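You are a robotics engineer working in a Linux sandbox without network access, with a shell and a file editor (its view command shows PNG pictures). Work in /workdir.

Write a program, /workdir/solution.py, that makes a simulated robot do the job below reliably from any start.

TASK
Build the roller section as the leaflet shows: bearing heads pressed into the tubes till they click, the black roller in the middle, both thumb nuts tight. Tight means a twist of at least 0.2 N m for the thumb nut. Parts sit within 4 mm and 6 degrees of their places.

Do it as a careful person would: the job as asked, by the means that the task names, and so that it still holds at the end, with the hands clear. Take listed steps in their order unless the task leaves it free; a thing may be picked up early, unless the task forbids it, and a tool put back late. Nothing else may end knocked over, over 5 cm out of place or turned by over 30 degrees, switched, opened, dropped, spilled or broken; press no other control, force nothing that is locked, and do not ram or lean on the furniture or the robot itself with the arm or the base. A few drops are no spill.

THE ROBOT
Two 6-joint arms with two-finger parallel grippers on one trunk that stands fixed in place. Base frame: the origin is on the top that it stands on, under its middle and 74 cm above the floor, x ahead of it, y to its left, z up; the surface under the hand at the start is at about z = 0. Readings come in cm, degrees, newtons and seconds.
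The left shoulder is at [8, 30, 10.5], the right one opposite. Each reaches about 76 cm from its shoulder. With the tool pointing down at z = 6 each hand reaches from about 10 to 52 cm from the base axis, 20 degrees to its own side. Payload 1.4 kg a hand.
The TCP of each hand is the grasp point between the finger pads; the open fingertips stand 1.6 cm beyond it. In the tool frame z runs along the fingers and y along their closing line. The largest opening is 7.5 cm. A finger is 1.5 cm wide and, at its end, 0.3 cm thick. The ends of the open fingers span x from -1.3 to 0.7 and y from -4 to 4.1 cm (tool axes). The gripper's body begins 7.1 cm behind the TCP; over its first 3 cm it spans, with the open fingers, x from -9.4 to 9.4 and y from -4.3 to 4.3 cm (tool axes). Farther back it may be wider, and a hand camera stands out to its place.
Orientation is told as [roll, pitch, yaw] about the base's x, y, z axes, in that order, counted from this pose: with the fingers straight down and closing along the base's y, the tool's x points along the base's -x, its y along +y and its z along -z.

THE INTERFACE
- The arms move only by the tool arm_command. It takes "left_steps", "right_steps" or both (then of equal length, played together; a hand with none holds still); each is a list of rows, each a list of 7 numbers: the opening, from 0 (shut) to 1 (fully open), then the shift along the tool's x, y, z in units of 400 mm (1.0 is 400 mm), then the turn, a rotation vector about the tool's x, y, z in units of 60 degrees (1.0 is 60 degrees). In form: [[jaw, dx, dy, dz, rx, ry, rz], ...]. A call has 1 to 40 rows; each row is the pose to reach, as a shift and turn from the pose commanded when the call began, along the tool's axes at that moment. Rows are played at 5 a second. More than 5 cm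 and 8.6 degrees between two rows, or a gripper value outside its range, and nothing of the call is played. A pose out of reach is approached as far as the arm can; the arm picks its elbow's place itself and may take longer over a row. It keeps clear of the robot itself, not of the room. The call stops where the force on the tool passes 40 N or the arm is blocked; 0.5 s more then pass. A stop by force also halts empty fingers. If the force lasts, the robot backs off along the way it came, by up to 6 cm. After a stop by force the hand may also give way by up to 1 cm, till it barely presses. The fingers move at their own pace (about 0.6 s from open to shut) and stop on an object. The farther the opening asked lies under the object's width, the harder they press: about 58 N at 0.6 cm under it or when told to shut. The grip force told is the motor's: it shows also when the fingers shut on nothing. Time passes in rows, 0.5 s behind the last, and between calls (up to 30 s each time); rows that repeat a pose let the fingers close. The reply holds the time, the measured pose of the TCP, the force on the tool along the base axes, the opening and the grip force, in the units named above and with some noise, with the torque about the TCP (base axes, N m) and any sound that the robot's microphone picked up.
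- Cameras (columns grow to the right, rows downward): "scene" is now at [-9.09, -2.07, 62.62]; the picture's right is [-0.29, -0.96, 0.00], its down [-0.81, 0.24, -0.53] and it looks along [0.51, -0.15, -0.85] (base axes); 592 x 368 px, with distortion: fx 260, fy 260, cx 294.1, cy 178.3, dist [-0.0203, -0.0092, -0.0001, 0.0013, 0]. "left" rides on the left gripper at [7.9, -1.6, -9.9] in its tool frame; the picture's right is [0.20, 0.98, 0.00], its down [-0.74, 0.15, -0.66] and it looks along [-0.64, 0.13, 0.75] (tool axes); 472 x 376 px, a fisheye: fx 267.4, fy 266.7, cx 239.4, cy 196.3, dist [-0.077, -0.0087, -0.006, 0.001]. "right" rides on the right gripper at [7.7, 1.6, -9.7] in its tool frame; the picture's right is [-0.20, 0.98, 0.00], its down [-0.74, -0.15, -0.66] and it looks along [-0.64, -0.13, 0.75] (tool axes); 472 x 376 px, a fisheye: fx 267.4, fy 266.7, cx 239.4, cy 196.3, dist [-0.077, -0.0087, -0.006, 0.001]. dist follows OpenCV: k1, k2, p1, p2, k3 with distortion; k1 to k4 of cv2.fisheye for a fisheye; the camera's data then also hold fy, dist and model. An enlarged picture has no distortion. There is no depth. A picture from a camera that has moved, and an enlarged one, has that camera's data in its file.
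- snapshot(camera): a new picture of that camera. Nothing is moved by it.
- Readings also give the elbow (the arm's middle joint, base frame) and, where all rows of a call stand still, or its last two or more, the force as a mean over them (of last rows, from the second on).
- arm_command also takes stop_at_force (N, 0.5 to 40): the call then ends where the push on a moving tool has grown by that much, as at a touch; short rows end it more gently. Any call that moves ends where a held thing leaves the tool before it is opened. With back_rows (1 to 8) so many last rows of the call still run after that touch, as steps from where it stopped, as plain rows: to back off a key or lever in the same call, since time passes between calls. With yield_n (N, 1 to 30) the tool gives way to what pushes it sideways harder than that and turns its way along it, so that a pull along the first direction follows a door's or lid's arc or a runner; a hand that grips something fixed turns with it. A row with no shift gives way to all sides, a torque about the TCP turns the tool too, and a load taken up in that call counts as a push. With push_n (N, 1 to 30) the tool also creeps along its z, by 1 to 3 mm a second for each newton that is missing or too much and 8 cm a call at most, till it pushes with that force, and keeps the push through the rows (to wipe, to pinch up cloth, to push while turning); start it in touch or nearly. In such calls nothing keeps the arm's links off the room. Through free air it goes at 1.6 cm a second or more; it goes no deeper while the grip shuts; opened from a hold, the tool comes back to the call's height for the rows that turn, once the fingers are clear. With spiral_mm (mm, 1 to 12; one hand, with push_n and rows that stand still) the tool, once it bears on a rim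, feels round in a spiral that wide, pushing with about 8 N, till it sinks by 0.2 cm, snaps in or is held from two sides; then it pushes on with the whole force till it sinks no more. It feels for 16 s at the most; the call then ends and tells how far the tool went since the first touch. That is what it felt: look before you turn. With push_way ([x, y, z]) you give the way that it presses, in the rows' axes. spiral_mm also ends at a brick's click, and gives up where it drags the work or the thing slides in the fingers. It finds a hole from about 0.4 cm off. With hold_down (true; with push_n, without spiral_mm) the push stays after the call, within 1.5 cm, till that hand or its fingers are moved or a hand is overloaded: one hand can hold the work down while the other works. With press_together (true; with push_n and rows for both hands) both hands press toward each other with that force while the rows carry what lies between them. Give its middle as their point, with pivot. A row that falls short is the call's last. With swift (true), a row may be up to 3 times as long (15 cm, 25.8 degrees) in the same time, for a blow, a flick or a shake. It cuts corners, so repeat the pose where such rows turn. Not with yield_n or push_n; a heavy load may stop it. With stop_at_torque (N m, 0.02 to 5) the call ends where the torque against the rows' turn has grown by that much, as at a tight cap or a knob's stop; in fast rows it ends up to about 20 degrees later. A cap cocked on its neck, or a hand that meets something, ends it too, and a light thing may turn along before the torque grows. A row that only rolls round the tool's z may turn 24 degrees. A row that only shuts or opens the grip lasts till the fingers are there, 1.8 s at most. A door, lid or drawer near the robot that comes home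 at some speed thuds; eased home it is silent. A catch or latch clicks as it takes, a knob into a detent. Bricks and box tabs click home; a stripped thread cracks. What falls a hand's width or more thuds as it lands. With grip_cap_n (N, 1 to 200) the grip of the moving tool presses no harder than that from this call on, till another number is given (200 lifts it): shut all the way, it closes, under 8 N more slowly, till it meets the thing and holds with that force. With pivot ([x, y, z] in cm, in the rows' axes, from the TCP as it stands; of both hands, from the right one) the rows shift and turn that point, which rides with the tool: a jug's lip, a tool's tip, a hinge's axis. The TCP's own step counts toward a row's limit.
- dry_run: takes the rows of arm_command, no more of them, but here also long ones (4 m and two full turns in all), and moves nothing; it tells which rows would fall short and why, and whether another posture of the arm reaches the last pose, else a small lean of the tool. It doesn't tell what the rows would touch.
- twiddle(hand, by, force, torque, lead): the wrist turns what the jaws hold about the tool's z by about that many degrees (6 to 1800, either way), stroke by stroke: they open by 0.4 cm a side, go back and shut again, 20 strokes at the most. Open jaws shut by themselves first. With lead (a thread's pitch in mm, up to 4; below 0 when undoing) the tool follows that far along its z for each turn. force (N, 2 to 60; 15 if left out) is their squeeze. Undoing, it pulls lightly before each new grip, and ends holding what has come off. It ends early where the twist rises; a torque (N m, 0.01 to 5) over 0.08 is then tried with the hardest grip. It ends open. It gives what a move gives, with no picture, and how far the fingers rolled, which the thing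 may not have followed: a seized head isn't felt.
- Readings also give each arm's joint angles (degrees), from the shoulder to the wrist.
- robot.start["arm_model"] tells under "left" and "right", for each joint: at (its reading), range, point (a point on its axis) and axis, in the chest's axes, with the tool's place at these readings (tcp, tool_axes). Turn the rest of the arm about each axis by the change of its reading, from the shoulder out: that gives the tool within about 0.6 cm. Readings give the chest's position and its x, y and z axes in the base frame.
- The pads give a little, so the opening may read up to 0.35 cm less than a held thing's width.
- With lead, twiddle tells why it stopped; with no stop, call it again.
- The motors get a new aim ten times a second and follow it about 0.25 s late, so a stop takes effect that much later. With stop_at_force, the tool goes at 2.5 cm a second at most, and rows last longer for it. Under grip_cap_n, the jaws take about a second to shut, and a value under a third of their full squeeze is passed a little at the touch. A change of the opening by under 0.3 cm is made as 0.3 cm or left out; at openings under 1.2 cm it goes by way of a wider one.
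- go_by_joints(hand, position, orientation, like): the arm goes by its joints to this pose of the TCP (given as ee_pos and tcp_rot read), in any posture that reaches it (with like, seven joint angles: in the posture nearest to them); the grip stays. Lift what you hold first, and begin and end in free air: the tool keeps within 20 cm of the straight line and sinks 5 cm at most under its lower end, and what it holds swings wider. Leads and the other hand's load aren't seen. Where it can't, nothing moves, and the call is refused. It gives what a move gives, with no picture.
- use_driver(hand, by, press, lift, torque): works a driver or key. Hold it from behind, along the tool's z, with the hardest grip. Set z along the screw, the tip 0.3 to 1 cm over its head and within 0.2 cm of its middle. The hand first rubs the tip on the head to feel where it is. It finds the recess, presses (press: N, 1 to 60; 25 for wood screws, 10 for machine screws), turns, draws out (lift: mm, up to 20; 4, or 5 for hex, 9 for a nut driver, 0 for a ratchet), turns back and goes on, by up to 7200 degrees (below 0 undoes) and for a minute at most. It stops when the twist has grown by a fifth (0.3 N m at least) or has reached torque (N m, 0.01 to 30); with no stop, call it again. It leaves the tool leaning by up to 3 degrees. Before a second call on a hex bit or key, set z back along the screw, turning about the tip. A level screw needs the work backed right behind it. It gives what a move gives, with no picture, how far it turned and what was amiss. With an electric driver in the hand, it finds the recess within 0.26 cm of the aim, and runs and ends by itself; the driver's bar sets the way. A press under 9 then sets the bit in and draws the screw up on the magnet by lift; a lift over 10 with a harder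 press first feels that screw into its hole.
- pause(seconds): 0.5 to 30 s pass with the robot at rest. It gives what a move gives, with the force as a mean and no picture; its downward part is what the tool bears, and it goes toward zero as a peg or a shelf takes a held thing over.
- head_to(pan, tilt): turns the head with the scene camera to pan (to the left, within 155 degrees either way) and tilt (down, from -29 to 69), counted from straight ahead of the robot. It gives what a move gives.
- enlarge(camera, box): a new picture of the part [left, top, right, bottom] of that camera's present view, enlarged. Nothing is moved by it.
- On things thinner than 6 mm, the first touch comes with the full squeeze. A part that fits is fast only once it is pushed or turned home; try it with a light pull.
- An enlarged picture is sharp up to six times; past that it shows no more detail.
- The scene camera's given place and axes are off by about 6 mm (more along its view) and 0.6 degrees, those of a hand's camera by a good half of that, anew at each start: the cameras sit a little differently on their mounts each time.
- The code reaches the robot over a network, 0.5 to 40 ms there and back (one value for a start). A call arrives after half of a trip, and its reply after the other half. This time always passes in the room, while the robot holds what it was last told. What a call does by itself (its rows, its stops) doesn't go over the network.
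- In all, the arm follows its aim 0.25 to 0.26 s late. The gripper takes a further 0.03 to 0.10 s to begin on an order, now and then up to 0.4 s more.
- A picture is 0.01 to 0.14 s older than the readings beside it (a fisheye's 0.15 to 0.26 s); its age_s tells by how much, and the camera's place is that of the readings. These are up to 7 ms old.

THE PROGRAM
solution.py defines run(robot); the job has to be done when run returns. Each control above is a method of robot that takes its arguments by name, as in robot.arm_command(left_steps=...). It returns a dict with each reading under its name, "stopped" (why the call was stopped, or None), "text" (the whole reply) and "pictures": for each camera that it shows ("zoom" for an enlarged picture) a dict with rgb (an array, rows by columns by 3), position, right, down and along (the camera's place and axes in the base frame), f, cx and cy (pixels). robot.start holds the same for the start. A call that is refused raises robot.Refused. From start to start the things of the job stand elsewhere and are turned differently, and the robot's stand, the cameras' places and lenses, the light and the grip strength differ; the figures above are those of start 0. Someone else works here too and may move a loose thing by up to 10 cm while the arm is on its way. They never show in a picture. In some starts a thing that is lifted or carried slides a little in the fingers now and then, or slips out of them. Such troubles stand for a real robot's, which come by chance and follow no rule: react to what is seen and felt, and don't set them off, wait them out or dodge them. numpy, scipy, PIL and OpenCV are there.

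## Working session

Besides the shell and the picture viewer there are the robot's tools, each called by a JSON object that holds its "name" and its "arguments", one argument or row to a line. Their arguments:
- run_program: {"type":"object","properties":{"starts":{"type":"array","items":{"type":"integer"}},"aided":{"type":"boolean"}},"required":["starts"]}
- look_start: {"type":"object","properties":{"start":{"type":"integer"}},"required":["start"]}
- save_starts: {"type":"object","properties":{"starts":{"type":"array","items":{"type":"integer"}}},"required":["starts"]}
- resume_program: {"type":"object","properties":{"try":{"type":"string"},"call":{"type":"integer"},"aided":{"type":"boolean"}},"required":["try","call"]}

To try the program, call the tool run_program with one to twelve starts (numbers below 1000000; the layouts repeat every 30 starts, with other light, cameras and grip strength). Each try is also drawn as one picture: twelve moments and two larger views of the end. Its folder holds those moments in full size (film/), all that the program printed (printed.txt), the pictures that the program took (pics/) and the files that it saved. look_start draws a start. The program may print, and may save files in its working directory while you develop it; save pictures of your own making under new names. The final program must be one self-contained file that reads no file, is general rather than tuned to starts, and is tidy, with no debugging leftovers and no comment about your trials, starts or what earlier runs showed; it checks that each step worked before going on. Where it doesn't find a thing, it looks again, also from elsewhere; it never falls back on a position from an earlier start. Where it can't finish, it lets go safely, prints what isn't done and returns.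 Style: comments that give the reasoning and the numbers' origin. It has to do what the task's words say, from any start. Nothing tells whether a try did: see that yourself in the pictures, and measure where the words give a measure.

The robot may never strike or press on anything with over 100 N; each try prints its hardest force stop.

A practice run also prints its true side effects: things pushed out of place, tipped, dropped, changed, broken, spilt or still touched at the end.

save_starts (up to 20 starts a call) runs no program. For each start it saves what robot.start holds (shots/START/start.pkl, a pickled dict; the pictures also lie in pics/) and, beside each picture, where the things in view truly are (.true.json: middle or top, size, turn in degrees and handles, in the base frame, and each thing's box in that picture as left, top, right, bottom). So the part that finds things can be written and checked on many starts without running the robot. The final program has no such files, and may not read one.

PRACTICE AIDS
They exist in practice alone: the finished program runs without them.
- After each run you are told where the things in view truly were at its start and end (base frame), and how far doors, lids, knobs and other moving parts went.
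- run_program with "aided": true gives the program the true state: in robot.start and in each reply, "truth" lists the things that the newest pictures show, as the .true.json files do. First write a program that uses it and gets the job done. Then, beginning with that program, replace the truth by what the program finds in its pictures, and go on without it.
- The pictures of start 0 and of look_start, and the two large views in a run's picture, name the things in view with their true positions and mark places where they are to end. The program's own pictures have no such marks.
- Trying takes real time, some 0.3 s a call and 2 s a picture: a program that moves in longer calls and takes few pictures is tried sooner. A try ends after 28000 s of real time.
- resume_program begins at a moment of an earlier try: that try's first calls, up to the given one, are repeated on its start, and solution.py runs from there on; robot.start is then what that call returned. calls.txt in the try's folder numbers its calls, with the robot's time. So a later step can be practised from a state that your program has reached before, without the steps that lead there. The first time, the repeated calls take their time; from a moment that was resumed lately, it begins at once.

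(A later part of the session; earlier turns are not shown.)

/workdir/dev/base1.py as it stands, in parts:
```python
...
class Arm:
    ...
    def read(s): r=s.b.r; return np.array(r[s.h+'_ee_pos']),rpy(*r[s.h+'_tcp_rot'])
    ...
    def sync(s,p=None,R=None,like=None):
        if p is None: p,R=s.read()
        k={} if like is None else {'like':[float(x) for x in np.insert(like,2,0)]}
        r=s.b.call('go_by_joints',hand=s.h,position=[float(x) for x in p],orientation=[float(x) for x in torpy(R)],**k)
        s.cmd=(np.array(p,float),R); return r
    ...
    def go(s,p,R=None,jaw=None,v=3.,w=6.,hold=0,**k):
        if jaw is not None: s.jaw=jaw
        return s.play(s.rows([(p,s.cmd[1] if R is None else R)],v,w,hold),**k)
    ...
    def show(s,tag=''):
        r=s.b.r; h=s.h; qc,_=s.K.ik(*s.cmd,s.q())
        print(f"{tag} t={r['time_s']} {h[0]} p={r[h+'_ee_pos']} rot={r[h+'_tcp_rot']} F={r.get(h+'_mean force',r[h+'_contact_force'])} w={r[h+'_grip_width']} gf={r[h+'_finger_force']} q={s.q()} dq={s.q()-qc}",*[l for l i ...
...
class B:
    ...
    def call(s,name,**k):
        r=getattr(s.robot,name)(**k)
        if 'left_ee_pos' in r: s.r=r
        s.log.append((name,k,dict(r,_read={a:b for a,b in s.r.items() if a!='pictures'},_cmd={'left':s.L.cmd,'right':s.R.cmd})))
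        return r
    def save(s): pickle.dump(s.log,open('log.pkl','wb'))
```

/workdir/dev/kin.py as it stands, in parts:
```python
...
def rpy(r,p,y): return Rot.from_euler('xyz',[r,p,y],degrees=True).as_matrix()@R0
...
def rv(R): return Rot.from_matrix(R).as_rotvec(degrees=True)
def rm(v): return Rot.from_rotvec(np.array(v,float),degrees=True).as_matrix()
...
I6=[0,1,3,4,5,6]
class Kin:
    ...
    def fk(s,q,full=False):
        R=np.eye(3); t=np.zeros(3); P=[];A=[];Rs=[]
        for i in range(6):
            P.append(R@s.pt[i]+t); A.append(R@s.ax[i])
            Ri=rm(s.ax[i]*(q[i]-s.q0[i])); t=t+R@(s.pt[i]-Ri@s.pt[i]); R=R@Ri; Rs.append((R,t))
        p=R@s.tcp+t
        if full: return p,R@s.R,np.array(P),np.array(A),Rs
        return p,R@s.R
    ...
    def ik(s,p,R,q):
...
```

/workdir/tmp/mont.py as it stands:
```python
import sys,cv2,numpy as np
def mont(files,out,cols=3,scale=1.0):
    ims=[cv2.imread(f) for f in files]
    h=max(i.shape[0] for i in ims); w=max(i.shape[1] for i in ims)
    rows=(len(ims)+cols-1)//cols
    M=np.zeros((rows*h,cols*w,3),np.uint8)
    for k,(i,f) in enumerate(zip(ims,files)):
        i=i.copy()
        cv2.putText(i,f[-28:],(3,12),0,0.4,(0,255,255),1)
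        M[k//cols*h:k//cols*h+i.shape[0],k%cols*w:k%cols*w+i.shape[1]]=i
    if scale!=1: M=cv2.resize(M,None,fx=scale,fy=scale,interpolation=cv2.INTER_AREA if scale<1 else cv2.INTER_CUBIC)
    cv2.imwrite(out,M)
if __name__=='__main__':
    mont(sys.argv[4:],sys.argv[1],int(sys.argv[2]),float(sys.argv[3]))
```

View /workdir/tmp/m.png

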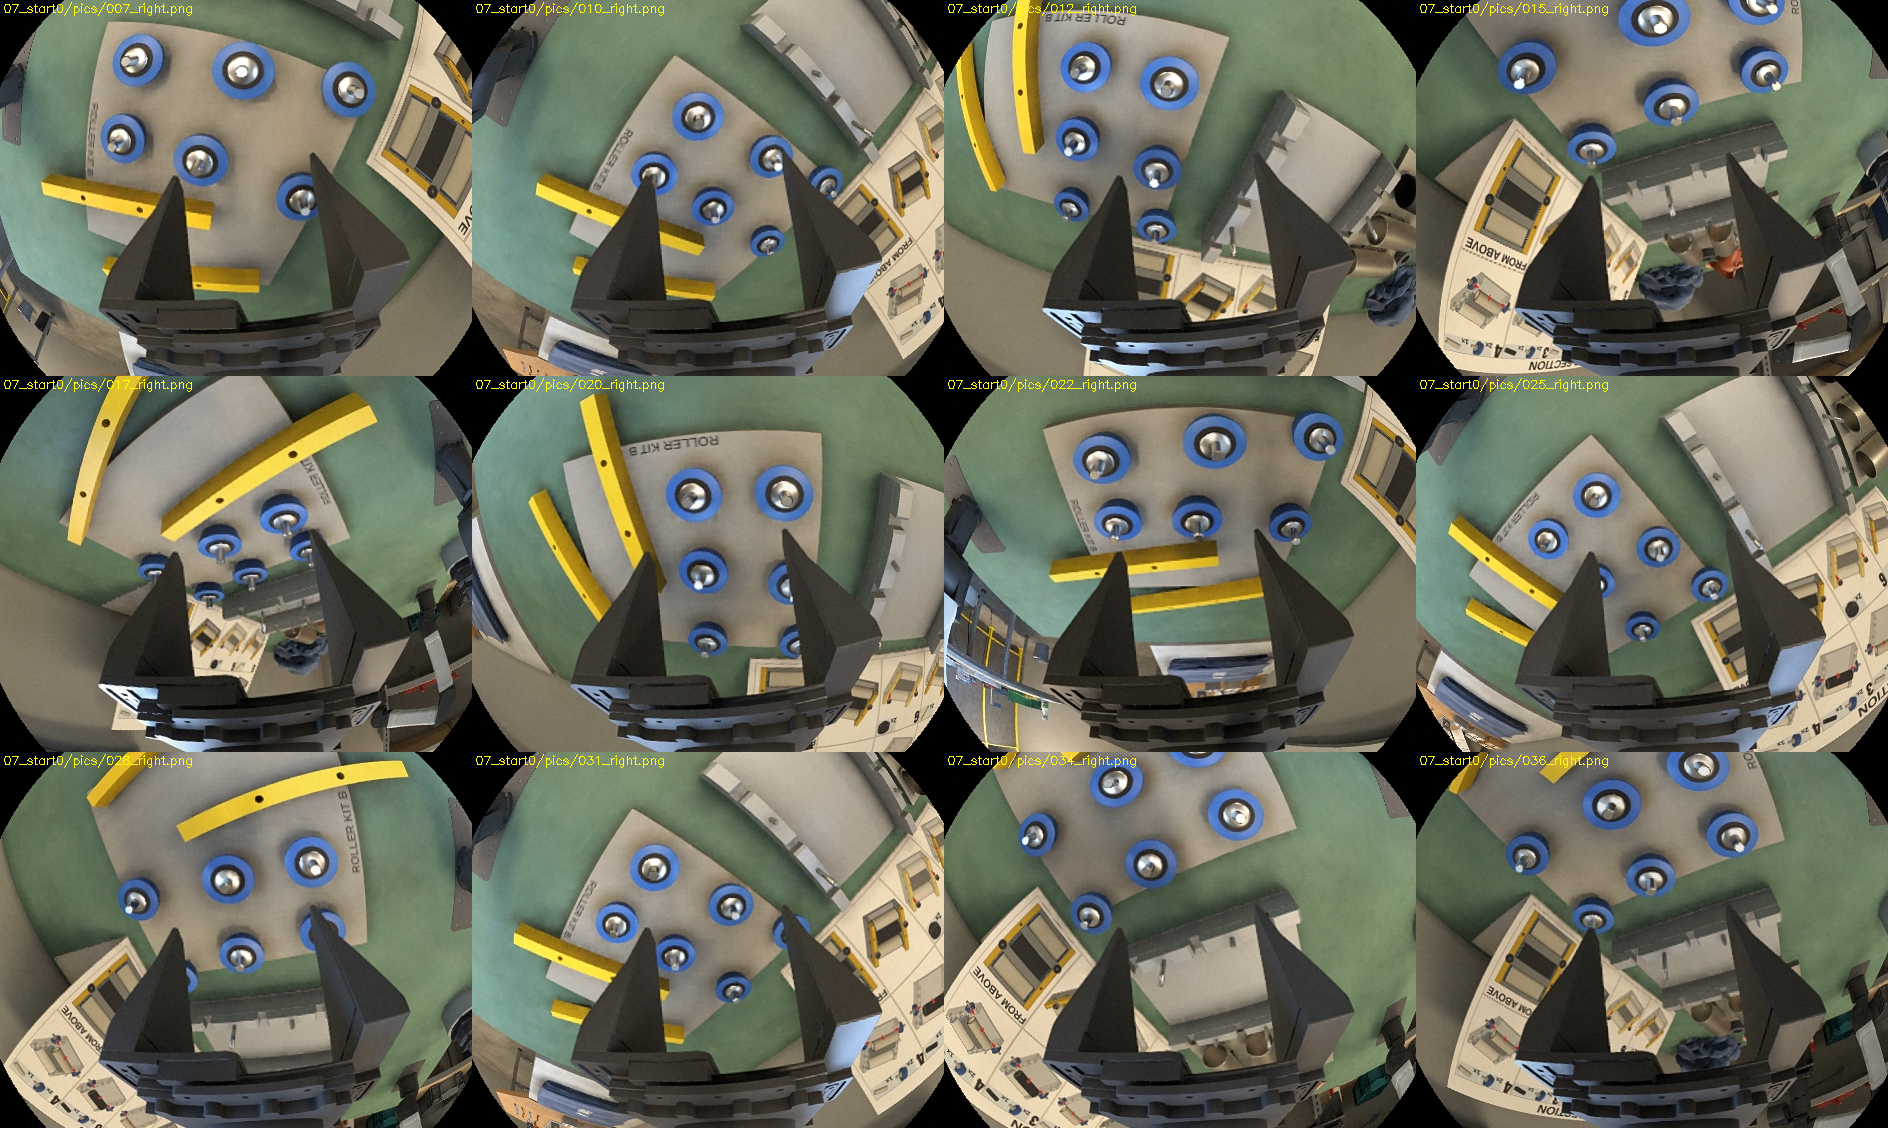

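```bash
cd /workdir; cat > dev/cam.py <<'E'
import cv2
class Cam:
    def __init__(s,p):
        s.rgb=p['rgb']; s.p=np.array(p['position'],float)
        s.R=Rot.from_matrix(np.array([p['right'],p['down'],p['along']],float).T).as_matrix()
        s.f=np.array([p['f'],p.get('fy',p['f'])]); s.c=np.array([p['cx'],p['cy']]); s.model=p.get('model'); s.k=p.get('dist')
    def pix(s,X):
        if s.model=='fisheye':
            r=np.hypot(X[...,0],X[...,1])+1e-9; t=np.arctan2(r,X[...,2]); k=s.k; t2=t*t
            xy=X[...,:2]*(t*(1+t2*(k[0]+t2*(k[1]+t2*(k[2]+t2*k[3]))))/r)[...,None]
        else:
            xy=X[...,:2]/np.maximum(X[...,2:],1e-3)
            if s.model:
                k=s.k; x,y=xy[...,0],xy[...,1]; r2=np.minimum(x*x+y*y,4); g=1+r2*(k[0]+r2*(k[1]+r2*k[4]))
                xy=np.stack([x*g+2*k[2]*x*y+k[3]*(r2+2*x*x),y*g+k[2]*(r2+2*y*y)+2*k[3]*x*y],-1)
        return xy*s.f+s.c
    def proj(s,P): return s.pix((np.asarray(P,float)-s.p)@s.R)
    def cray(s,uv):
        xy=(np.asarray(uv,float)-s.c)/s.f
        if s.model=='fisheye':
            r=np.linalg.norm(xy,axis=-1)+1e-9; t=r.copy(); k=s.k
            for _ in range(12):
                t2=t*t; t=r/(1+t2*(k[0]+t2*(k[1]+t2*(k[2]+t2*k[3]))))
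                t=np.minimum(t,1.5)
            return np.concatenate([xy*(np.sin(t)/r)[...,None],np.cos(t)[...,None]],-1)
        u=xy.copy(); one=np.ones(u.shape[:-1]+(1,))
        if s.model:
            for _ in range(6): u=u+xy-(s.pix(np.concatenate([u,one],-1))-s.c)/s.f
        d=np.concatenate([u,one],-1); return d/np.linalg.norm(d,axis=-1,keepdims=True)
    def ray(s,uv): return s.cray(uv)@s.R.T
    def onz(s,uv,z):
        d=s.ray(uv); return s.p+d*((z-s.p[2])/d[...,2])[...,None]
E
cat > tmp/lib.py <<'E'
exec(open('/workdir/dev/kin.py').read()); exec(open('/workdir/dev/cam.py').read())
import json,glob
def truth(s):
    th={}
    for c in ('scene','left','right'):
        for t in json.load(open(f'/workdir/shots/{s}/pics/000_{c}.true.json'))['things']:
            th[(t['name'],tuple(t['centre']))]=t
    return list(th.values())
E
cat > tmp/a2.py <<'E'
exec(open('tmp/lib.py').read())
from scipy.optimize import least_squares
from scipy.ndimage import map_coordinates
import itertools
out={}
for s in (0,5,11):
    log=pickle.load(open(f'runs/007_start{s}/log.pkl','rb'))
    H=np.array([t['centre'] for t in truth(s) if t['name']=='bearing head']); H[:,2]=2.8
    views=[]
    for n,k,r in log:
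        if n!='snapshot' or k['camera']!='right': continue
        c=Cam(r['pictures']['right']); im=c.rgb.astype(float); B=im[...,2]-im[...,0]
        m=((B>30)&(im[...,2]>1.5*im[...,0])).astype(np.uint8)
        cs,hi=cv2.findContours(m,cv2.RETR_CCOMP,cv2.CHAIN_APPROX_NONE); rings=[]
        for cc,hh in zip(cs,hi[0]):
            if hh[3]<0 or len(cc)<35: continue
            e=cv2.fitEllipse(cc); 
            if abs(cv2.contourArea(cc)/(np.pi*e[1][0]*e[1][1]/4)-1)>0.03: continue
            P=cv2.ellipse2Poly((0,0),(int(e[1][0]*50),int(e[1][1]*50)),int(e[2]),0,359,10)[:-1]/100; N=P/np.linalg.norm(P,axis=1)[:,None]; P=P+e[0]
            t=np.arange(-2.5,2.6,.25); S=P[:,None]+N[:,None]*t[None,:,None]
            v=map_coordinates(im[...,2],[S[...,1],S[...,0]],order=1); g=np.maximum(np.diff(v,axis=1),0)**2
            P=P+N*((g*(t[1:]-.125)).sum(1)/(g.sum(1)+1e-6))[:,None]
            rings.append(c.cray(P))
        if len(rings)<4: continue
        C=np.array([(lambda d:c.p+d*(2.8-c.p[2])/d[2])(c.R@x.mean(0)) for x in rings])
        best=min(((np.linalg.norm((C+(H[j]-C[i]))[:,None]-H,axis=2).min(1).sum()+0.3*np.linalg.norm(H[j]-C[i]),i,j) for i in range(len(C)) for j in range(6)))
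        ids=np.linalg.norm((C+H[best[2]]-C[best[1]])[:,None]-H,axis=2).argmin(1)
        if len(set(ids))<len(ids): continue
        views.append((c,rings,ids,r['_read'],r['_cmd']['right']))
    def res1(x,v,H,rad):
        c,rings,ids=v[:3]; R=rm(x[3:])@c.R; p=c.p+x[:3]; o=[]
        for d,i in zip(rings,ids):
            d=d@R.T; t=(H[i,2]-p[2])/d[:,2]; P=p+d*t[:,None]; o.append((np.linalg.norm(P-H[i],axis=1)-rad)/t*267)
        return np.concatenate(o)
    X=np.zeros((len(views),6)); rad=1.55; H0=H.copy()
    for it in range(6):
        X=np.array([least_squares(res1,x,args=(v,H,rad),loss='soft_l1',f_scale=.3).x for x,v in zip(X,views)])
        f=lambda y:np.concatenate([res1(x,v,H0+np.c_[y[1:].reshape(6,2),np.zeros(6)],y[0]) for x,v in zip(X,views)]+[y[1:]/0.01])
        y=least_squares(f,np.r_[rad,(H-H0)[:,:2].ravel()],loss='soft_l1',f_scale=.3).x; rad=y[0]; H=H0+np.c_[y[1:].reshape(6,2),np.zeros(6)]
    print(s,len(views),'rad',rad,'rms',np.std(f(y)))
    out[s]=[(v[0].p,v[0].R,v[0].p+x[:3],rm(x[3:])@v[0].R,v[3],v[4],np.std(res1(x,v,H,rad))) for x,v in zip(X,views)]
    if s==0:
        for x,v,o in zip(X,views,out[s]): print(np.array(v[3]['right_joint angles'])[I6],x,round(o[-1],2))
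pickle.dump(out,open('tmp/pnp.pkl','wb'))
E
python3 tmp/a2.py
```

```text
0 2 rad 1.6326859218174272 rms 0.4026552394851843
[-8.6 26.  74.5 82.7 84.4 54.2] [0.21 0.46 1.31 2.75 3.68 1.78] 0.33
[ 23.9   9.4  87.6  79.2  95.6 -50. ] [ 0.96 -1.34  0.81 -1.06  5.24  1.11] 0.48
5 1 rad 1.6285941879769865 rms 0.429027720036941
11 3 rad 1.6228156723911706 rms 0.49700715920439403
```

```bash
cd /workdir; sed -i 's/-1)>0.03: continue/-1)>0.12: continue/; s/m=((B>30)&(im\[...,2\]>1.5\*im\[...,0\]))/m=((B>25)\&(im[...,2]>1.35*im[...,0])\&(im[...,2]>70))/; s/if len(rings)<4/if len(rings)<3/' tmp/a2.py; python3 tmp/a2.py; python3 - <<'E'
exec(open('/workdir/tmp/lib.py').read())
im=cv2.imread('/workdir/runs/007_start0/pics/020_right.png')[120:260,160:330]
cv2.imwrite('/workdir/tmp/m.png',cv2.resize(im,None,fx=5,fy=5,interpolation=cv2.INTER_NEAREST))
E
```

```text
0 17 rad 1.6217418866885915 rms 0.49173047873844317
[-8.6 26.  74.5 82.7 84.4 54.2] [0.12 0.4  1.25 2.85 3.51 1.86] 0.3
[20.3  3.6 96.5 74.8 94.7 -6.3] [ 0.14 -1.18  1.09 -0.29  5.38  1.29] 0.64
[  6.6   9.   95.7  80.7 100.    3.2] [ 0.18 -0.55  1.39  1.63  4.97  1.38] 0.26
[  9.1   6.6  93.   77.3 107.2  90.3] [-0.19  0.71 -0.09  0.91  5.77  1.71] 0.75
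[ 8.5  6.7 85.8 84.1 82.5 35.2] [-0.12 -0.44  1.05  1.06  4.47  1.68] 0.34
[  4.7  -1.9 101.3  72.2  98.4 -79.3] [ 0.82 -0.57  0.03  0.66  5.07  1.48] 0.4
[ 5.  -0.3 94.9 76.5 83.4 45.8] [-0.34 -0.32  0.84  1.14  4.39  2.06] 0.37
[ 23.9   9.4  87.6  79.2  95.6 -50. ] [ 0.83 -1.3   0.67 -1.16  4.87  1.13] 0.35
[ 16.  -25.  118.8  63.5  95.  102.4] [-0.12  0.72 -0.94 -1.44  4.87  2.52] 0.54
[-9.9 18.3 85.7 80.5 68.3 10.6] [-0.01 -0.39  1.28  2.73  3.04  1.16] 0.13
[  6.9  20.1  81.9  79.5  96.  -20.4] [ 0.18 -0.76  1.19  1.14  4.81  1.  ] 0.09
[  7.4 -12.  108.3  65.9  93.2  57.2] [-0.5  -0.11  0.28  0.74  5.35  2.2 ] 0.69
[ -1.4   3.1 100.6  80.1  85.4  52. ] [0.19 0.23 1.21 2.28 3.81 1.51] 0.36
[ -5.9   3.4  94.8  80.9  81.1 -64.4] [ 0.4  -0.67  0.19  1.62  4.01  1.39] 0.58
[ 17.6   3.8 101.2  70.5  88.7 -42.9] [ 0.69 -1.54  0.67 -0.24  4.64  1.77] 0.33
[ 6.  11.1 90.5 69.8 98.1  2. ] [-0.39 -0.5   1.1   0.91  5.48  2.16] 0.62
[  2.8  -5.6 108.9  68.1  78.9  17.3] [-0.26 -0.75  0.94  1.58  4.5   1.98] 0.38
5 16 rad 1.618640027293029 rms 0.490262249357978
11 14 rad 1.6137013827513362 rms 0.45913651486173196
```

View /workdir/tmp/m.png

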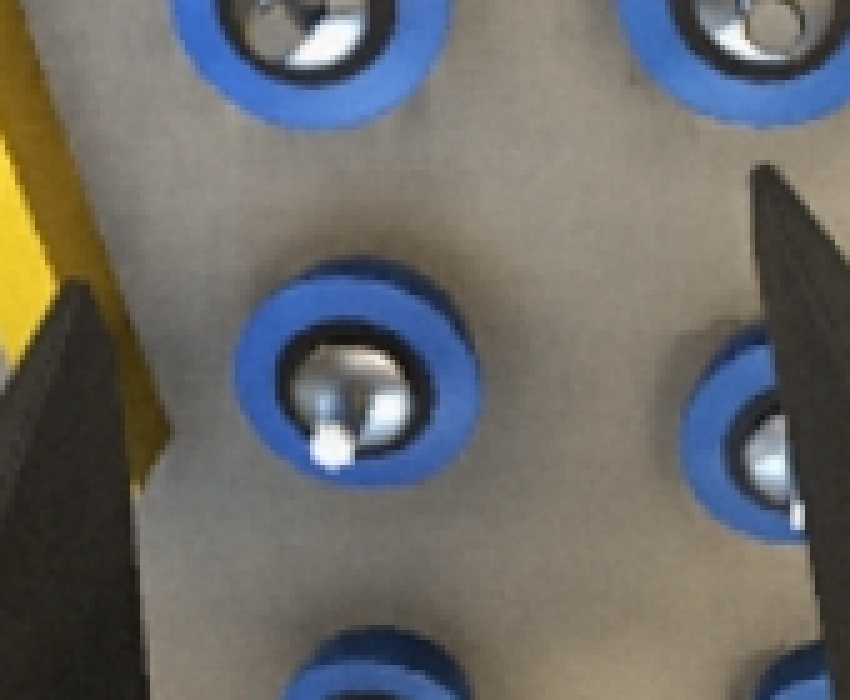

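```bash
cd /workdir; cat > tmp/a3.py <<'E'
exec(open('tmp/lib.py').read())
from scipy.optimize import least_squares
from scipy.ndimage import map_coordinates
pn=pickle.load(open('tmp/pnp.pkl','rb'))
def model(K,q,x,c):
    p0,R0_=K.fk(q); p1,R1=K.fk(q+x[:6])
    pc=R0_.T@(c[0]-p0); Rc=R0_.T@c[1]
    return p1+R1@(pc+x[6:9]),R1@rm(x[9:12])@Rc
out={}
for s in (0,5,11):
    log=pickle.load(open(f'runs/007_start{s}/log.pkl','rb')); K=Kin(log[0][2],'right')
    def f(x):
        o=[x[:6]/3,x[6:9]/.3,x[9:]/.4]
        for p,R,pt,Rt,rd,cmd,e in pn[s]:
            a,b=model(K,np.array(rd['right_joint angles'])[I6],x,(p,R)); o+=[(a-pt)/.2,rv(b@Rt.T)/.4]
        return np.concatenate(o)
    x0=least_squares(f,np.zeros(12),loss='soft_l1').x; print(s,x0)
    H0=np.array([t['centre'] for t in truth(s) if t['name']=='bearing head']); H0[:,2]=2.8
    a=np.linspace(0,2*np.pi,40,endpoint=False); U=np.c_[np.cos(a),np.sin(a),0*a]
    V=[]
    for n,k,r in log:
        if n!='snapshot' or k['camera']!='right': continue
        c=Cam(r['pictures']['right']); q=np.array(r['_read']['right_joint angles'])[I6]; c0=(c.p,c.R)
        c.p,c.R=model(K,q,x0,c0); V.append([c,q,c0,r['_cmd']['right'],None])
    H=H0.copy(); rad=1.6
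    def res(x,c,ob,H,rad):
        ids,u,uv,N=ob; X=(H[ids]+u*rad-(c.p+x[:3]))@(rm(x[3:])@c.R); return ((c.pix(X)-uv)*N).sum(1)
    for it,rg in enumerate((5,3,2,1.5,1.5)):
        for v in V:
            c=v[0]; im=c.rgb.astype(float); F=im[...,2]; ids=np.repeat(np.arange(6),40); u=np.tile(U,(6,1))
            P=c.proj(H[ids]+u*rad); T=c.proj(H[ids]+u*rad+np.cross([0,0,1],u)*.01)-P; N=np.c_[T[:,1],-T[:,0]]; N/=np.linalg.norm(N,axis=1)[:,None]
            N*=np.sign(((c.proj(H[ids]+u*(rad+.1))-P)*N).sum(1))[:,None]
            t=np.arange(-rg-2,rg+2.01,.5); S=P[:,None]+N[:,None]*t[None,:,None]
            b=map_coordinates(F,[S[...,1],S[...,0]],order=1); rr=map_coordinates(im[...,0],[S[...,1],S[...,0]],order=1)
            g=b[:,2:]-b[:,:-2]; j=g[:,3:-3].argmax(1)+3; I=np.arange(len(P))
            d=(g[I,j-1]-g[I,j+1])/(2*np.minimum(g[I,j-1]-2*g[I,j]+g[I,j+1],-1e-6))
            ok=(g[I,j]>20)&(b[I,j+4]-rr[I,j+4]>40)&(rr[I,j-2]<90)&(abs(d)<1)
            v[4]=(ids[ok],u[ok],(P+N*(t[j+1]+d*.5)[:,None])[ok],N[ok])
            if ok.sum()<40: continue
            x=least_squares(lambda x:np.r_[res(x,c,v[4],H,rad),x[:3]/5,x[3:]/10],np.zeros(6),loss='cauchy',f_scale=.3).x; c.p=c.p+x[:3]; c.R=rm(x[3:])@c.R
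        g=lambda y:np.concatenate([res(np.zeros(6),v[0],v[4],H0+np.c_[y[1:].reshape(6,2),np.zeros(6)],y[0]) for v in V]+[y[1:]/0.01])
        y=least_squares(g,np.r_[rad,(H-H0)[:,:2].ravel()],loss='cauchy',f_scale=.3).x; rad=y[0]; H=H0+np.c_[y[1:].reshape(6,2),np.zeros(6)]
    print('rad',rad,np.median(abs(g(y))))
    out[s]=(K,[(v[1],v[2],(v[0].p,v[0].R),K.ik(*v[3],v[1])[0]) for v in V if (np.bincount(v[4][0],minlength=6)>15).sum()>=4]); print(len(out[s][1]))
pickle.dump({s:o[1] for s,o in out.items()},open('tmp/pnp2.pkl','wb'))
E
python3 tmp/a3.py
cat > tmp/a4.py <<'E'
exec(open('tmp/lib.py').read())
from scipy.optimize import least_squares
D=pickle.load(open('tmp/pnp2.pkl','rb'))
for s,V in D.items():
    K=Kin(pickle.load(open(f'shots/{s}/start.pkl','rb')),'right')
    def grav(q):
        p,R,P,A,Rs=K.fk(q,True)
        ms=[(2,(P[1]+P[2])/2,1.3),(3,(P[2]+P[3])/2,1.0),(4,(P[3]+P[4])/2,.45),(5,P[5],.4),(6,p+R@[-3.5,0,-9],.7)]
        return np.array([sum(A[i]@np.cross(c-P[i],[0,0,-9.8*m])/100 for n,c,m in ms if n>i) for i in range(6)])
    G=[grav(v[0]) for v in V]
    for name,use in (('off',[0,0,0,0]),('+sag',[1,0,0,0]),('+play',[1,1,0,0]),('+gain',[1,0,1,0]),('+gsign',[1,0,0,1]),('all',[1,1,1,1])):
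        def f(x,raw=False):
            o=[]
            for (q,c,ct,qc),g in zip(V,G):
                dq=x[:6]+use[0]*x[12:18]*g+use[1]*x[18:24]*np.tanh((q-qc)*4)+use[2]*x[24:30]*(q-K.q0)/100+use[3]*x[30:36]*np.tanh(g*20)
                p0,R0_=K.fk(q); p1,R1=K.fk(q+dq); a=p1+R1@(R0_.T@(c[0]-p0)+x[6:9]); b=R1@rm(x[9:12])@R0_.T@c[1]
                # error at the tcp
                dR=b@ct[1].T; e=a-ct[0]+(dR-np.eye(3))@(p0-c[0])
                o.append(np.r_[e,rv(dR)])
            o=np.array(o)
            if raw: return o
            return np.r_[(o/[.05,.05,.05,.15,.15,.15]).ravel(),x[:6]/3,x[6:9]/.3,x[9:12]/.4,x[12:]/2]
        x=least_squares(f,np.zeros(36),loss='soft_l1').x
        print(s,name,'rms',f(x,True).std(0),'off',x[:6],'cam',x[6:12],*[x[12+6*i:18+6*i] for i in range(4) if use[i]])
E
python3 tmp/a4.py
```

```text
0 [-0.76  3.45 -3.38  4.43 -1.58 -2.45  0.58 -0.04 -0.34 -0.07  0.26 -0.  ]
rad 1.627394021998309 0.11294057203180376
36
5 [ 0.85 -2.58  3.18 -3.31  0.4  -2.19 -0.02  0.11 -0.31 -0.18  0.02 -0.07]
rad 1.621700657894148 0.10011160990977702
36
11 [-0.35  1.02 -0.17  0.55 -1.01 -3.77  0.13 -0.05  0.06  0.11  0.11 -0.02]
rad 1.6180048434051966 0.10588596047708486
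36
0 off rms [0.19 0.36 0.34 0.28 0.25 0.28] off [-0.7   3.52 -3.59  4.74 -1.55 -2.33] cam [ 0.62 -0.06 -0.16 -0.06 -0.05  0.04]
0 +sag rms [0.15 0.34 0.16 0.3  0.39 0.27] off [ -0.71   4.75 -14.07   5.29  -1.58  -2.34] cam [ 0.64 -0.06  0.   -0.07 -0.    0.03] [ 0.   -0.2   1.9  -0.61 -1.19  3.17]
0 +play rms [0.13 0.32 0.15 0.29 0.37 0.17] off [ -0.8    4.77 -13.05   5.15  -1.66  -2.48] cam [ 0.67 -0.04 -0.07 -0.04 -0.01  0.03] [ 0.   -0.2   1.72 -0.63 -1.75  0.69] [ 0.32  0.06 -0.01  0.1   0.14  0.29]
0 +gain rms [0.1  0.15 0.11 0.28 0.41 0.52] off [ -0.46   8.07 -10.77   3.41  -1.57  -2.33] cam [ 0.8  -0.04 -0.86 -0.12  0.13  0.01] [ -0.    -0.61   1.58  -0.     2.34 -18.35] [-5.13  4.34  0.61  3.17  3.61 -0.84]
0 +gsign rms [0.15 0.35 0.16 0.29 0.38 0.26] off [ -0.71   3.54 -12.56   5.27  -1.58  -2.34] cam [ 0.64 -0.06 -0.01 -0.06 -0.02  0.03] [ 0.   -0.2   1.94 -0.8  -2.25  0.03] [ 0.    1.18 -1.7   0.04  0.17  0.42]
0 all rms [0.07 0.13 0.1  0.26 0.4  0.51] off [-0.51  5.55 -7.99  3.04 -1.62 -2.38] cam [ 0.82 -0.03 -1.02 -0.08  0.17  0.01] [ 0.   -0.47  1.37 -0.48  1.57 -0.07] [0.25 0.07 0.02 0.11 0.13 0.16] [-4.88  3.11  1.54  3.92  4.54 -1.03] [-0.    1.45 -1.6   0.23  0.15 -1.95]
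5 off rms [0.09 0.13 0.17 0.19 0.18 0.22] off [ 0.61 -2.14  4.21 -4.66  0.15 -2.48] cam [ 0.22  0.23 -1.    0.02 -0.21 -0.09]
5 +sag rms [0.08 0.14 0.06 0.19 0.21 0.21] off [ 0.61 -2.86  8.29 -4.17  0.16 -2.49] cam [ 0.25  0.23 -0.72  0.03 -0.22 -0.09] [ 0.    0.13 -0.91  1.17  1.05  2.64]
5 +play rms [0.09 0.13 0.06 0.17 0.2  0.11] off [ 0.6  -2.64  7.99 -4.44  0.14 -2.52] cam [ 0.25  0.24 -0.84  0.03 -0.24 -0.08] [-0.    0.1  -0.81  0.97  0.62  1.15] [0.11 0.01 0.09 0.09 0.1  0.18]
5 +gain rms [0.05 0.09 0.04 0.18 0.22 0.3 ] off [ 0.55 -3.36  7.1  -3.97  0.15 -2.48] cam [ 0.22  0.22 -0.59  0.05 -0.25 -0.1 ] [-0.    0.16 -0.63  1.1  -0.03  7.13] [ 1.29 -1.27 -1.87 -0.96 -0.89  0.12]
5 +gsign rms [0.08 0.14 0.05 0.18 0.22 0.21] off [ 0.6  -2.05  6.6  -4.19  0.15 -2.51] cam [ 0.25  0.23 -0.73  0.04 -0.22 -0.09] [-0.    0.13 -0.88  0.88  0.51  0.04] [ 0.   -0.81  1.53  0.1   0.08  0.29]
5 all rms [0.05 0.06 0.04 0.16 0.23 0.24] off [ 0.53 -2.66  5.52 -3.9   0.14 -2.52] cam [ 0.22  0.23 -0.59  0.05 -0.29 -0.1 ] [-0.    0.19 -0.62  1.03 -1.11  0.05] [ 0.17 -0.02  0.02  0.07  0.09  0.25] [ 1.93 -1.76 -1.56 -0.34 -1.35  0.37] [ 0.   -0.99  1.45  0.01  0.03  0.85]
11 off rms [0.12 0.2  0.15 0.23 0.21 0.31] off [-0.24  1.1  -0.38  0.77 -0.96 -3.62] cam [ 0.26 -0.03  0.16  0.23 -0.24 -0.  ]
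11 +sag rms [0.09 0.19 0.08 0.23 0.26 0.3 ] off [-0.29  1.79 -4.76  1.19 -0.97 -3.66] cam [ 0.29 -0.01  0.32  0.23 -0.22 -0.02] [-0.   -0.11  0.73  0.09 -0.38  4.04]
11 +play rms [0.08 0.15 0.07 0.21 0.23 0.14] off [-0.3   1.78 -4.52  1.09 -1.02 -3.74] cam [ 0.29  0.01  0.28  0.25 -0.23 -0.03] [ 0.   -0.1   0.7  -0.02 -0.77  0.37] [0.28 0.03 0.01 0.1  0.11 0.3 ]
11 +gain rms [0.07 0.1  0.06 0.22 0.25 0.34] off [-0.15  3.16 -3.6   0.15 -0.97 -3.66] cam [ 0.38  0.   -0.16  0.2  -0.09 -0.02] [ 0.   -0.27  0.69  0.48  2.52 -3.84] [-2.92  1.73  0.1   1.95  3.06 -0.47]
11 +gsign rms [0.09 0.19 0.08 0.23 0.26 0.29] off [-0.29  1.26 -3.65  1.19 -0.98 -3.67] cam [ 0.29 -0.01  0.32  0.24 -0.22 -0.02] [ 0.   -0.1   0.75 -0.09 -0.71  0.05] [-0.    0.53 -1.2   0.05  0.05  0.49]
11 all rms [0.05 0.06 0.06 0.19 0.2  0.25] off [-0.19  2.24 -2.63 -0.04 -1.04 -3.74] cam [ 0.37  0.01 -0.25  0.23 -0.04 -0.03] [ 0.   -0.25  0.7  -0.02  3.07 -0.  ] [0.19 0.03 0.01 0.11 0.12 0.29] [-2.51  1.97  0.56  2.45  4.29 -0.38] [-0.    0.87 -0.98  0.16  0.01 -0.79]
```

```bash
cd /workdir; cat > tmp/a5.py <<'E'
exec(open('tmp/lib.py').read())
from scipy.optimize import least_squares
D=pickle.load(open('tmp/pnp2.pkl','rb'))
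for s,V in D.items():
    K=Kin(pickle.load(open(f'shots/{s}/start.pkl','rb')),'right')
    def grav(q):
        p,R,P,A,Rs=K.fk(q,True)
        ms=[(2,(P[1]+P[2])/2,1.3),(3,(P[2]+P[3])/2,1.0),(4,(P[3]+P[4])/2,.45),(5,P[5],.4),(6,p+R@[-3.5,0,-9],.7)]
        return np.array([sum(A[i]@np.cross(c-P[i],[0,0,-9.8*m])/100 for n,c,m in ms if n>i) for i in range(6)])
    G=[grav(v[0]) for v in V]
    for name,use in (('tool',[0,0,1,0,0]),('base',[0,0,0,1,0]),('wrist',[0,0,0,0,1]),('wrist+play',[0,1,0,0,1]),('wrist+play+sag',[1,1,0,0,1]),('all',[1,1,1,1,1])):
        def f(x,raw=False):
            o=[]
            for (q,c,ct,qc),g in zip(V,G):
                dq=x[:6]+use[0]*x[12:18]*g+use[1]*x[18:24]*np.tanh((q-qc)*4)
                p0,R0_=K.fk(q); p1,R1=K.fk(q+dq)
                if use[4]: R1=K.fk(q+dq+np.r_[0,0,0,x[36:39]])[1]
                R1=rm(x[30:33]*use[3])@R1@rm(x[24:27]*use[2]); p1=p1+use[3]*x[33:36]
                a=p1+R1@(R0_.T@(c[0]-p0)+x[6:9]); b=R1@rm(x[9:12])@R0_.T@c[1]
                dR=b@ct[1].T; e=a-ct[0]+(dR-np.eye(3))@(p0-c[0])
                o.append(np.r_[e,rv(dR)])
            o=np.array(o)
            if raw: return o
            return np.r_[(o/[.05,.05,.05,.15,.15,.15]).ravel(),x[:6]/1,x[6:9]/.3,x[9:12]/.4,x[12:24]/.3,x[24:]/4]
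        x=least_squares(f,np.zeros(42),loss='soft_l1').x
        print(s,name,'rms',f(x,True).std(0),'off',x[:6],'cam',x[6:12],*[x[12+6*i:18+6*i] for i in range(5) if use[i]])
E
python3 tmp/a5.py
```

```text
0 tool rms [0.19 0.37 0.34 0.28 0.25 0.28] off [-0.7   3.51 -3.47  4.63 -1.55 -0.28] cam [ 0.6  -0.2  -0.22  0.04  0.05  0.07] [-0.1  -0.1  -2.09  0.    0.    0.  ]
0 base rms [0.05 0.09 0.07 0.21 0.25 0.27] off [-0.76 -0.29  0.16  5.5  -1.68 -2.14] cam [ 0.84 -0.05 -1.2  -0.11  0.03 -0.11] [-0.08 -0.76  0.1   2.21  0.17 -1.13]
0 wrist rms [0.18 0.37 0.32 0.28 0.26 0.28] off [-0.99  1.2  -1.11  2.03 -2.09 -0.02] cam [ 0.63 -0.25 -0.2  -0.07 -0.06  0.07] [ 2.57  0.54 -2.63  0.    0.    0.  ]
0 wrist+play rms [0.17 0.31 0.27 0.28 0.27 0.18] off [-0.98  1.8  -2.21  3.04 -1.95 -0.15] cam [ 0.72 -0.23 -0.04 -0.12 -0.05  0.07] [ 0.33  0.13 -0.2   0.04 -0.    0.29] [ 2.05  0.41 -2.56  0.    0.    0.  ]
0 wrist+play+sag rms [0.1  0.32 0.17 0.28 0.25 0.17] off [ -0.8    1.21 -14.14   2.35  -1.68   0.03] cam [ 0.72 -0.22 -0.01 -0.04 -0.04  0.07] [-0.   -0.03  2.41 -0.94 -1.22  0.02] [0.32 0.07 0.01 0.1  0.09 0.29] [ 2.99  0.06 -2.56  0.    0.    0.  ]
0 all rms [0.03 0.05 0.05 0.12 0.12 0.12] off [-0.89 -0.34  0.66  5.28 -1.78 -0.21] cam [ 0.86 -0.15 -0.99  0.05  0.03  0.04] [-0.   -0.01 -0.16  0.68  0.51  0.02] [0.21 0.1  0.04 0.1  0.14 0.26] [-0.19  0.05 -1.1   0.    0.    0.  ] [-0.14 -1.5   0.16  2.08  0.18 -1.07] [ 1.14 -0.02 -1.1   0.    0.    0.  ]
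5 tool rms [0.09 0.13 0.17 0.19 0.18 0.22] off [ 0.61 -2.14  4.17 -4.62  0.15 -0.09] cam [ 0.18  0.05 -1.01  0.01  0.   -0.02] [ 0.01 -0.21 -2.46  0.    0.    0.  ]
5 base rms [0.05 0.07 0.04 0.17 0.14 0.21] off [ 0.06 -0.33 -0.06 -2.18 -0.04 -2.72] cam [ 0.2   0.15 -0.37 -0.05 -0.2  -0.24] [-0.2  -0.06  0.11 -0.9   0.2  -0.44]
5 wrist rms [0.08 0.14 0.16 0.18 0.16 0.22] off [ 0.38 -0.55  2.44 -2.72 -0.28  0.02] cam [ 0.21  0.03 -0.95 -0.01 -0.2  -0.01] [-1.78  0.43 -2.81  0.    0.    0.  ]
5 wrist+play rms [0.09 0.12 0.13 0.15 0.16 0.11] off [ 0.42 -0.99  2.87 -3.28 -0.22 -0.13] cam [ 0.23  0.05 -0.96 -0.01 -0.24 -0.01] [ 0.11 -0.02  0.14  0.13  0.15  0.19] [-1.23  0.36 -2.64  0.    0.    0.  ]
5 wrist+play+sag rms [0.08 0.13 0.06 0.15 0.13 0.11] off [ 0.4  -0.81  8.03 -2.83 -0.24 -0.03] cam [ 0.24  0.04 -0.85 -0.01 -0.23 -0.01] [-0.    0.03 -1.1   1.18  0.36  0.04] [0.11 0.01 0.09 0.09 0.12 0.18] [-1.63  0.38 -2.76  0.    0.    0.  ]
5 all rms [0.03 0.03 0.03 0.09 0.08 0.08] off [-0.04 -0.18  0.3  -1.8  -0.08 -0.09] cam [ 0.19 -0.01 -0.36  0.02  0.   -0.01] [ 0.    0.   -0.15  0.37  0.49  0.03] [0.17 0.02 0.04 0.09 0.12 0.19] [-0.09 -0.18 -1.51 -0.    0.   -0.  ] [-0.12 -0.45  0.08 -0.87  0.24 -0.49] [ 0.14  0.05 -1.51  0.    0.    0.  ]
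11 tool rms [0.12 0.2  0.15 0.23 0.21 0.31] off [-0.24  1.1  -0.36  0.75 -0.96 -0.37] cam [ 0.21 -0.3   0.11  0.05  0.06  0.05] [ 0.18 -0.31 -3.31  0.    0.    0.  ]
11 base rms [0.06 0.08 0.05 0.2  0.2  0.31] off [-0.33 -0.57  0.68  1.8  -1.01 -3.45] cam [ 0.38 -0.02 -0.35  0.21 -0.2  -0.12] [-0.02 -0.47  0.14  1.08  0.1  -0.77]
11 wrist rms [0.12 0.2  0.15 0.23 0.21 0.31] off [-0.27  0.53  0.2   0.13 -1.02 -0.28] cam [ 0.27 -0.28  0.17  0.23 -0.25  0.05] [ 0.65  0.05 -3.43  0.    0.    0.  ]
11 wrist+play rms [0.11 0.15 0.13 0.21 0.18 0.14] off [-0.3   0.51 -0.12  0.36 -1.02 -0.33] cam [ 0.31 -0.26  0.3   0.23 -0.25  0.04] [ 0.28  0.09 -0.08  0.08  0.05  0.3 ] [ 0.74  0.04 -3.48  0.    0.    0.  ]
11 wrist+play+sag rms [0.07 0.15 0.08 0.21 0.2  0.14] off [-0.3   0.74 -4.28  0.24 -1.02 -0.27] cam [ 0.31 -0.25  0.31  0.25 -0.24  0.04] [ 0.   -0.06  0.81 -0.06 -0.5   0.01] [0.28 0.04 0.01 0.1  0.08 0.3 ] [ 0.91  0.02 -3.53  0.    0.    0.  ]
11 all rms [0.04 0.04 0.04 0.09 0.1  0.12] off [-0.44 -0.52  1.43  1.78 -1.06 -0.35] cam [ 0.36 -0.26 -0.22  0.06  0.02  0.06] [ 0.    0.   -0.19  0.68  0.65  0.01] [0.21 0.07 0.04 0.1  0.15 0.29] [ 0.12 -0.16 -1.71 -0.   -0.   -0.  ] [-0.09 -1.21  0.18  1.05  0.13 -0.67] [ 0.72 -0.1  -1.71  0.    0.    0.  ]
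```

```bash
cd /workdir; cat >> dev/base1.py <<'E'
def zoomat(b,camera,cam,P,half):
    u,v=cam.proj(P); ar=0.63 if camera=='scene' else 1
    H,W=cam.rgb.shape[:2]
    box=[int(max(0,u-half)),int(max(0,v-half*ar)),int(min(W,u+half)),int(min(H,v+half*ar))]
    return Cam(b.call('enlarge',camera=camera,box=box)['pictures']['zoom'])
def snap(b,camera): return Cam(b.call('snapshot',camera=camera)['pictures'][camera])
import sys
_out=open('out.txt','w')
def print(*a): _out.write(' '.join(str(x) for x in a)+'\n'); _out.flush()
E
cat > dev/e4.py <<'E'
def run(robot):
    b=B(robot); a=b.R
    b.L.sync(np.array([25,40,12.]),rpy(0,0,0))
    a.sync(np.array([32,-25,14.]),rpy(0,-10,0))
    b.call('head_to',pan=0,tilt=55); sc=snap(b,'scene')
    # gripper shape: side on, front on
    for p,R in (([30,-2,26],rpy(0,-90,90)),([32,-3,24],rpy(0,-90,90)@rm([0,0,-70])),([33,-8,16],rpy(0,-20,90))):
        q,e=a.K.ik(np.array(p,float),R,a.q()); print(q,e)
        a.sync(*a.K.fk(q),like=q); a.show()
        zoomat(b,'scene',sc,a.read()[0]+a.read()[1]@[0,0,-9],110)
    # close views of parts
    for p,R,tg in (([27,-17,8.5],rpy(0,-10,-50),[([30,-25.7,3],45),([39.2,-24.6,3],40)]),
                   ([36,-14,13],rpy(0,0,90),[([39.2,-15,5],45),([35.4,-15,5],45),([43,-15,7],45),([31.7,-15,5],45),([43,1,5],40),([35.5,1,6],40),([37.9,7.8,3.7],40)]),
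                   ([36,-20,10],rpy(0,-25,90),[([39.2,-15,4],45),([43,-15,7],40),([35.4,-15,5],40),([37.9,7.8,3.7],35),([29.9,7.5,3.7],35)]),
                   ([31,-36,10],rpy(0,0,-10),[([26,-41.4,3.6],40),([33,-40.4,3.6],40)])):
        q,e=a.K.ik(np.array(p,float),R,a.q()); print(q,e)
        a.go(np.r_[a.cmd[0][:2],max(15,a.cmd[0][2])],a.cmd[1]) if a.cmd[0][2]<12 else None
        a.sync(np.array(p,float)+[0,0,3],R,like=q); a.go(np.array(p,float),hold=2); a.show()
        c=snap(b,'right')
        c.R=rm([0,5,0])@c.R; c.p=c.p+[0,-.5,1]
        for P,h in tg:
            try: zoomat(b,'right',c,P,h)
            except Exception as ex: print(ex)
    b.save()
E
cat dev/kin.py dev/cam.py dev/base1.py dev/e4.py > solution.py
```

```text
(no output)
```

{"name": "run_program", "arguments": {
  "starts": [0]
}}

```text
start 0: the program ran to its end; ended at 19 s after 40 calls; force stops 0; side effects: none; picture: runs/008_start0/film.png
truly, at the start (base frame, cm): roller frame middle [39.2, -6.9, 4.4], turned -92.0 degrees; steel roller tube middle [45.9, 14.6, 3.7], turned 2.0 degrees; rubber roller tube middle [29.9, 14.0, 3.7], turned 2.0 degrees; steel roller tube middle [37.9, 14.3, 3.7], turned 2.0 degrees; side guide middle [29.4, -40.9, 2.4], turned 98.0 degrees; side guide middle [37.9, -50.7, 2.1], turned 113.0 degrees; bearing head middle [48.0, -22.8, 3.1], turned -136.0 degrees; bearing head middle [48.1, -34.1, 3.1], turned -168.0 degrees; bearing head middle [39.2, -24.6, 3.1], turned -107.0 degrees; bearing head middle [38.0, -33.5, 3.1], turned 90.0 degrees; bearing head middle [30.0, -25.7, 3.1], turned 90.0 degrees; bearing head middle [30.0, -33.5, 3.1], turned 90.0 degrees; thumb nut middle [28.9, 34.0, 1.2], turned -170.0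 degrees; thumb nut middle [30.1, 24.5, 2.1], turned 92.0 degrees; bearing board middle [37.5, -35.5, 0.6], turned -90.0 degrees; tube board middle [37.3, 19.8, 1.8], turned -88.0 degrees
truly, at the end (base frame, cm): roller frame middle [39.2, -6.9, 4.4], turned -92.0 degrees; steel roller tube middle [45.9, 14.6, 3.7], turned 2.0 degrees; rubber roller tube middle [29.9, 14.0, 3.7], turned 2.0 degrees; steel roller tube middle [37.9, 14.3, 3.7], turned 2.0 degrees; side guide middle [29.4, -40.9, 2.4], turned 98.0 degrees; side guide middle [37.9, -50.7, 2.1], turned 113.0 degrees; bearing head middle [48.0, -22.8, 3.1], turned -136.0 degrees; bearing head middle [48.1, -34.1, 3.1], turned -168.0 degrees; bearing head middle [39.2, -24.6, 3.1], turned -107.0 degrees; bearing head middle [38.0, -33.5, 3.1], turned 90.0 degrees; bearing head middle [30.0, -25.7, 3.1], turned 90.0 degrees; bearing head middle [30.0, -33.5, 3.1], turned 90.0 degrees; thumb nut middle [28.9, 34.0, 1.2], turned -170.0 degrees; thumb nut middle [30.1, 24.5, 2.1], turned 92.0 degrees; bearing board middle [37.5, -35.5, 0.6], turned -90.0 degrees; orange wiper middle [35.2, 45.7, 1.9], its own corners [[25.3, 43.6, 2.6], [26.5, 51.3, 0.1], [45.1, 55.6, 0.1], [32.3, 41.2, 1.0]], 28% lying open
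```

```bash
cd /workdir; d=$(ls -d runs/* | tail -1); cut -c1-230 $d/out.txt; python3 tmp/mont.py tmp/m.png 3 1 $(ls $d/pics/*zoom.png | head -3); python3 tmp/mont.py tmp/m2.png 4 1 $(ls $d/pics/*zoom.png | tail -n +4)
```

```text
[ 25.32 -16.47 132.65 -26.18  25.32   0.  ] 9.092643873823639e-05
 t=4.7 r p=[30.81, -2.08, 25.28] rot=[69.3, -85.4, 17.4] F=[1.4, 0.4, 1.1] w=7.49 gf=0.1 q=[ 25.3 -16.  131.9 -22.5  28.5   1.3] dq=[-0.02  0.47 -0.74  3.68  3.18  1.3 ]
[ 25.34 -18.4  145.66 -37.26  25.34 -70.  ] 0.00040128534496194375
 t=5.8 r p=[32.33, -2.91, 23.05] rot=[-89.2, -26.1, 179.0] F=[0.2, 1.5, 0.2] w=7.49 gf=0.1 q=[ 25.4 -17.3 145.2 -36.2  26.  -65.4] dq=[ 0.06  1.1  -0.46  1.06  0.66  4.6 ]
[ 37.12  11.74  82.88  73.    74.17 -51.16] 9.80710429319479e-06
 t=7.3 r p=[33.68, -7.11, 16.24] rot=[-2.2, -23.7, 92.0] F=[-1.6, -1.6, -1.1] w=7.49 gf=0.0 q=[ 36.7  10.7  84.2  69.3  72.  -52.3] dq=[-0.42 -1.04  1.32 -3.7  -2.17 -1.14]
[ 28.45  -4.89 117.24  65.62  99.8   78.27] 0.0006648018833830465
 t=9.9 r p=[26.92, -16.72, 8.73] rot=[-0.1, -9.6, -49.0] F=[0.59, 0.71, 0.35] w=7.49 gf=0.0 q=[ 28.9  -4.6 116.5  66.2  99.4  77.7] dq=[ 0.45  0.29 -0.74  0.58 -0.4  -0.57]
[ 34.2   20.19  79.6   80.22  90.   -55.8 ] 0.00027412853834948473
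 t=13.7 r p=[36.18, -14.2, 13.21] rot=[-0.4, 0.3, 89.1] F=[0.68, 0.37, 0.06] w=7.49 gf=0.1 q=[ 33.9  20.3  78.9  80.6  90.5 -55.1] dq=[-0.3   0.11 -0.7   0.38  0.5   0.7 ]
[ 13.04   6.34 103.    64.66  65.69 -75.67] 1.968463520006784e-05
 t=15.9 r p=[36.03, -20.28, 10.04] rot=[0.5, -24.1, 89.0] F=[1.01, 0.02, 0.37] w=7.49 gf=0.0 q=[ 13.    6.7 102.4  65.2  66.5 -74.9] dq=[-0.04  0.36 -0.6   0.54  0.81  0.77]
[-12.99   6.59 103.31  70.1   90.    -2.99] 5.305971974586117e-06
 t=19.2 r p=[31.14, -35.97, 10.14] rot=[0.6, 0.1, -9.2] F=[0.61, -0.22, 0.35] w=7.49 gf=0.1 q=[-13.1   6.9 102.6  70.6  89.4  -3.9] dq=[-0.11  0.31 -0.71  0.5  -0.6  -0.91]
```

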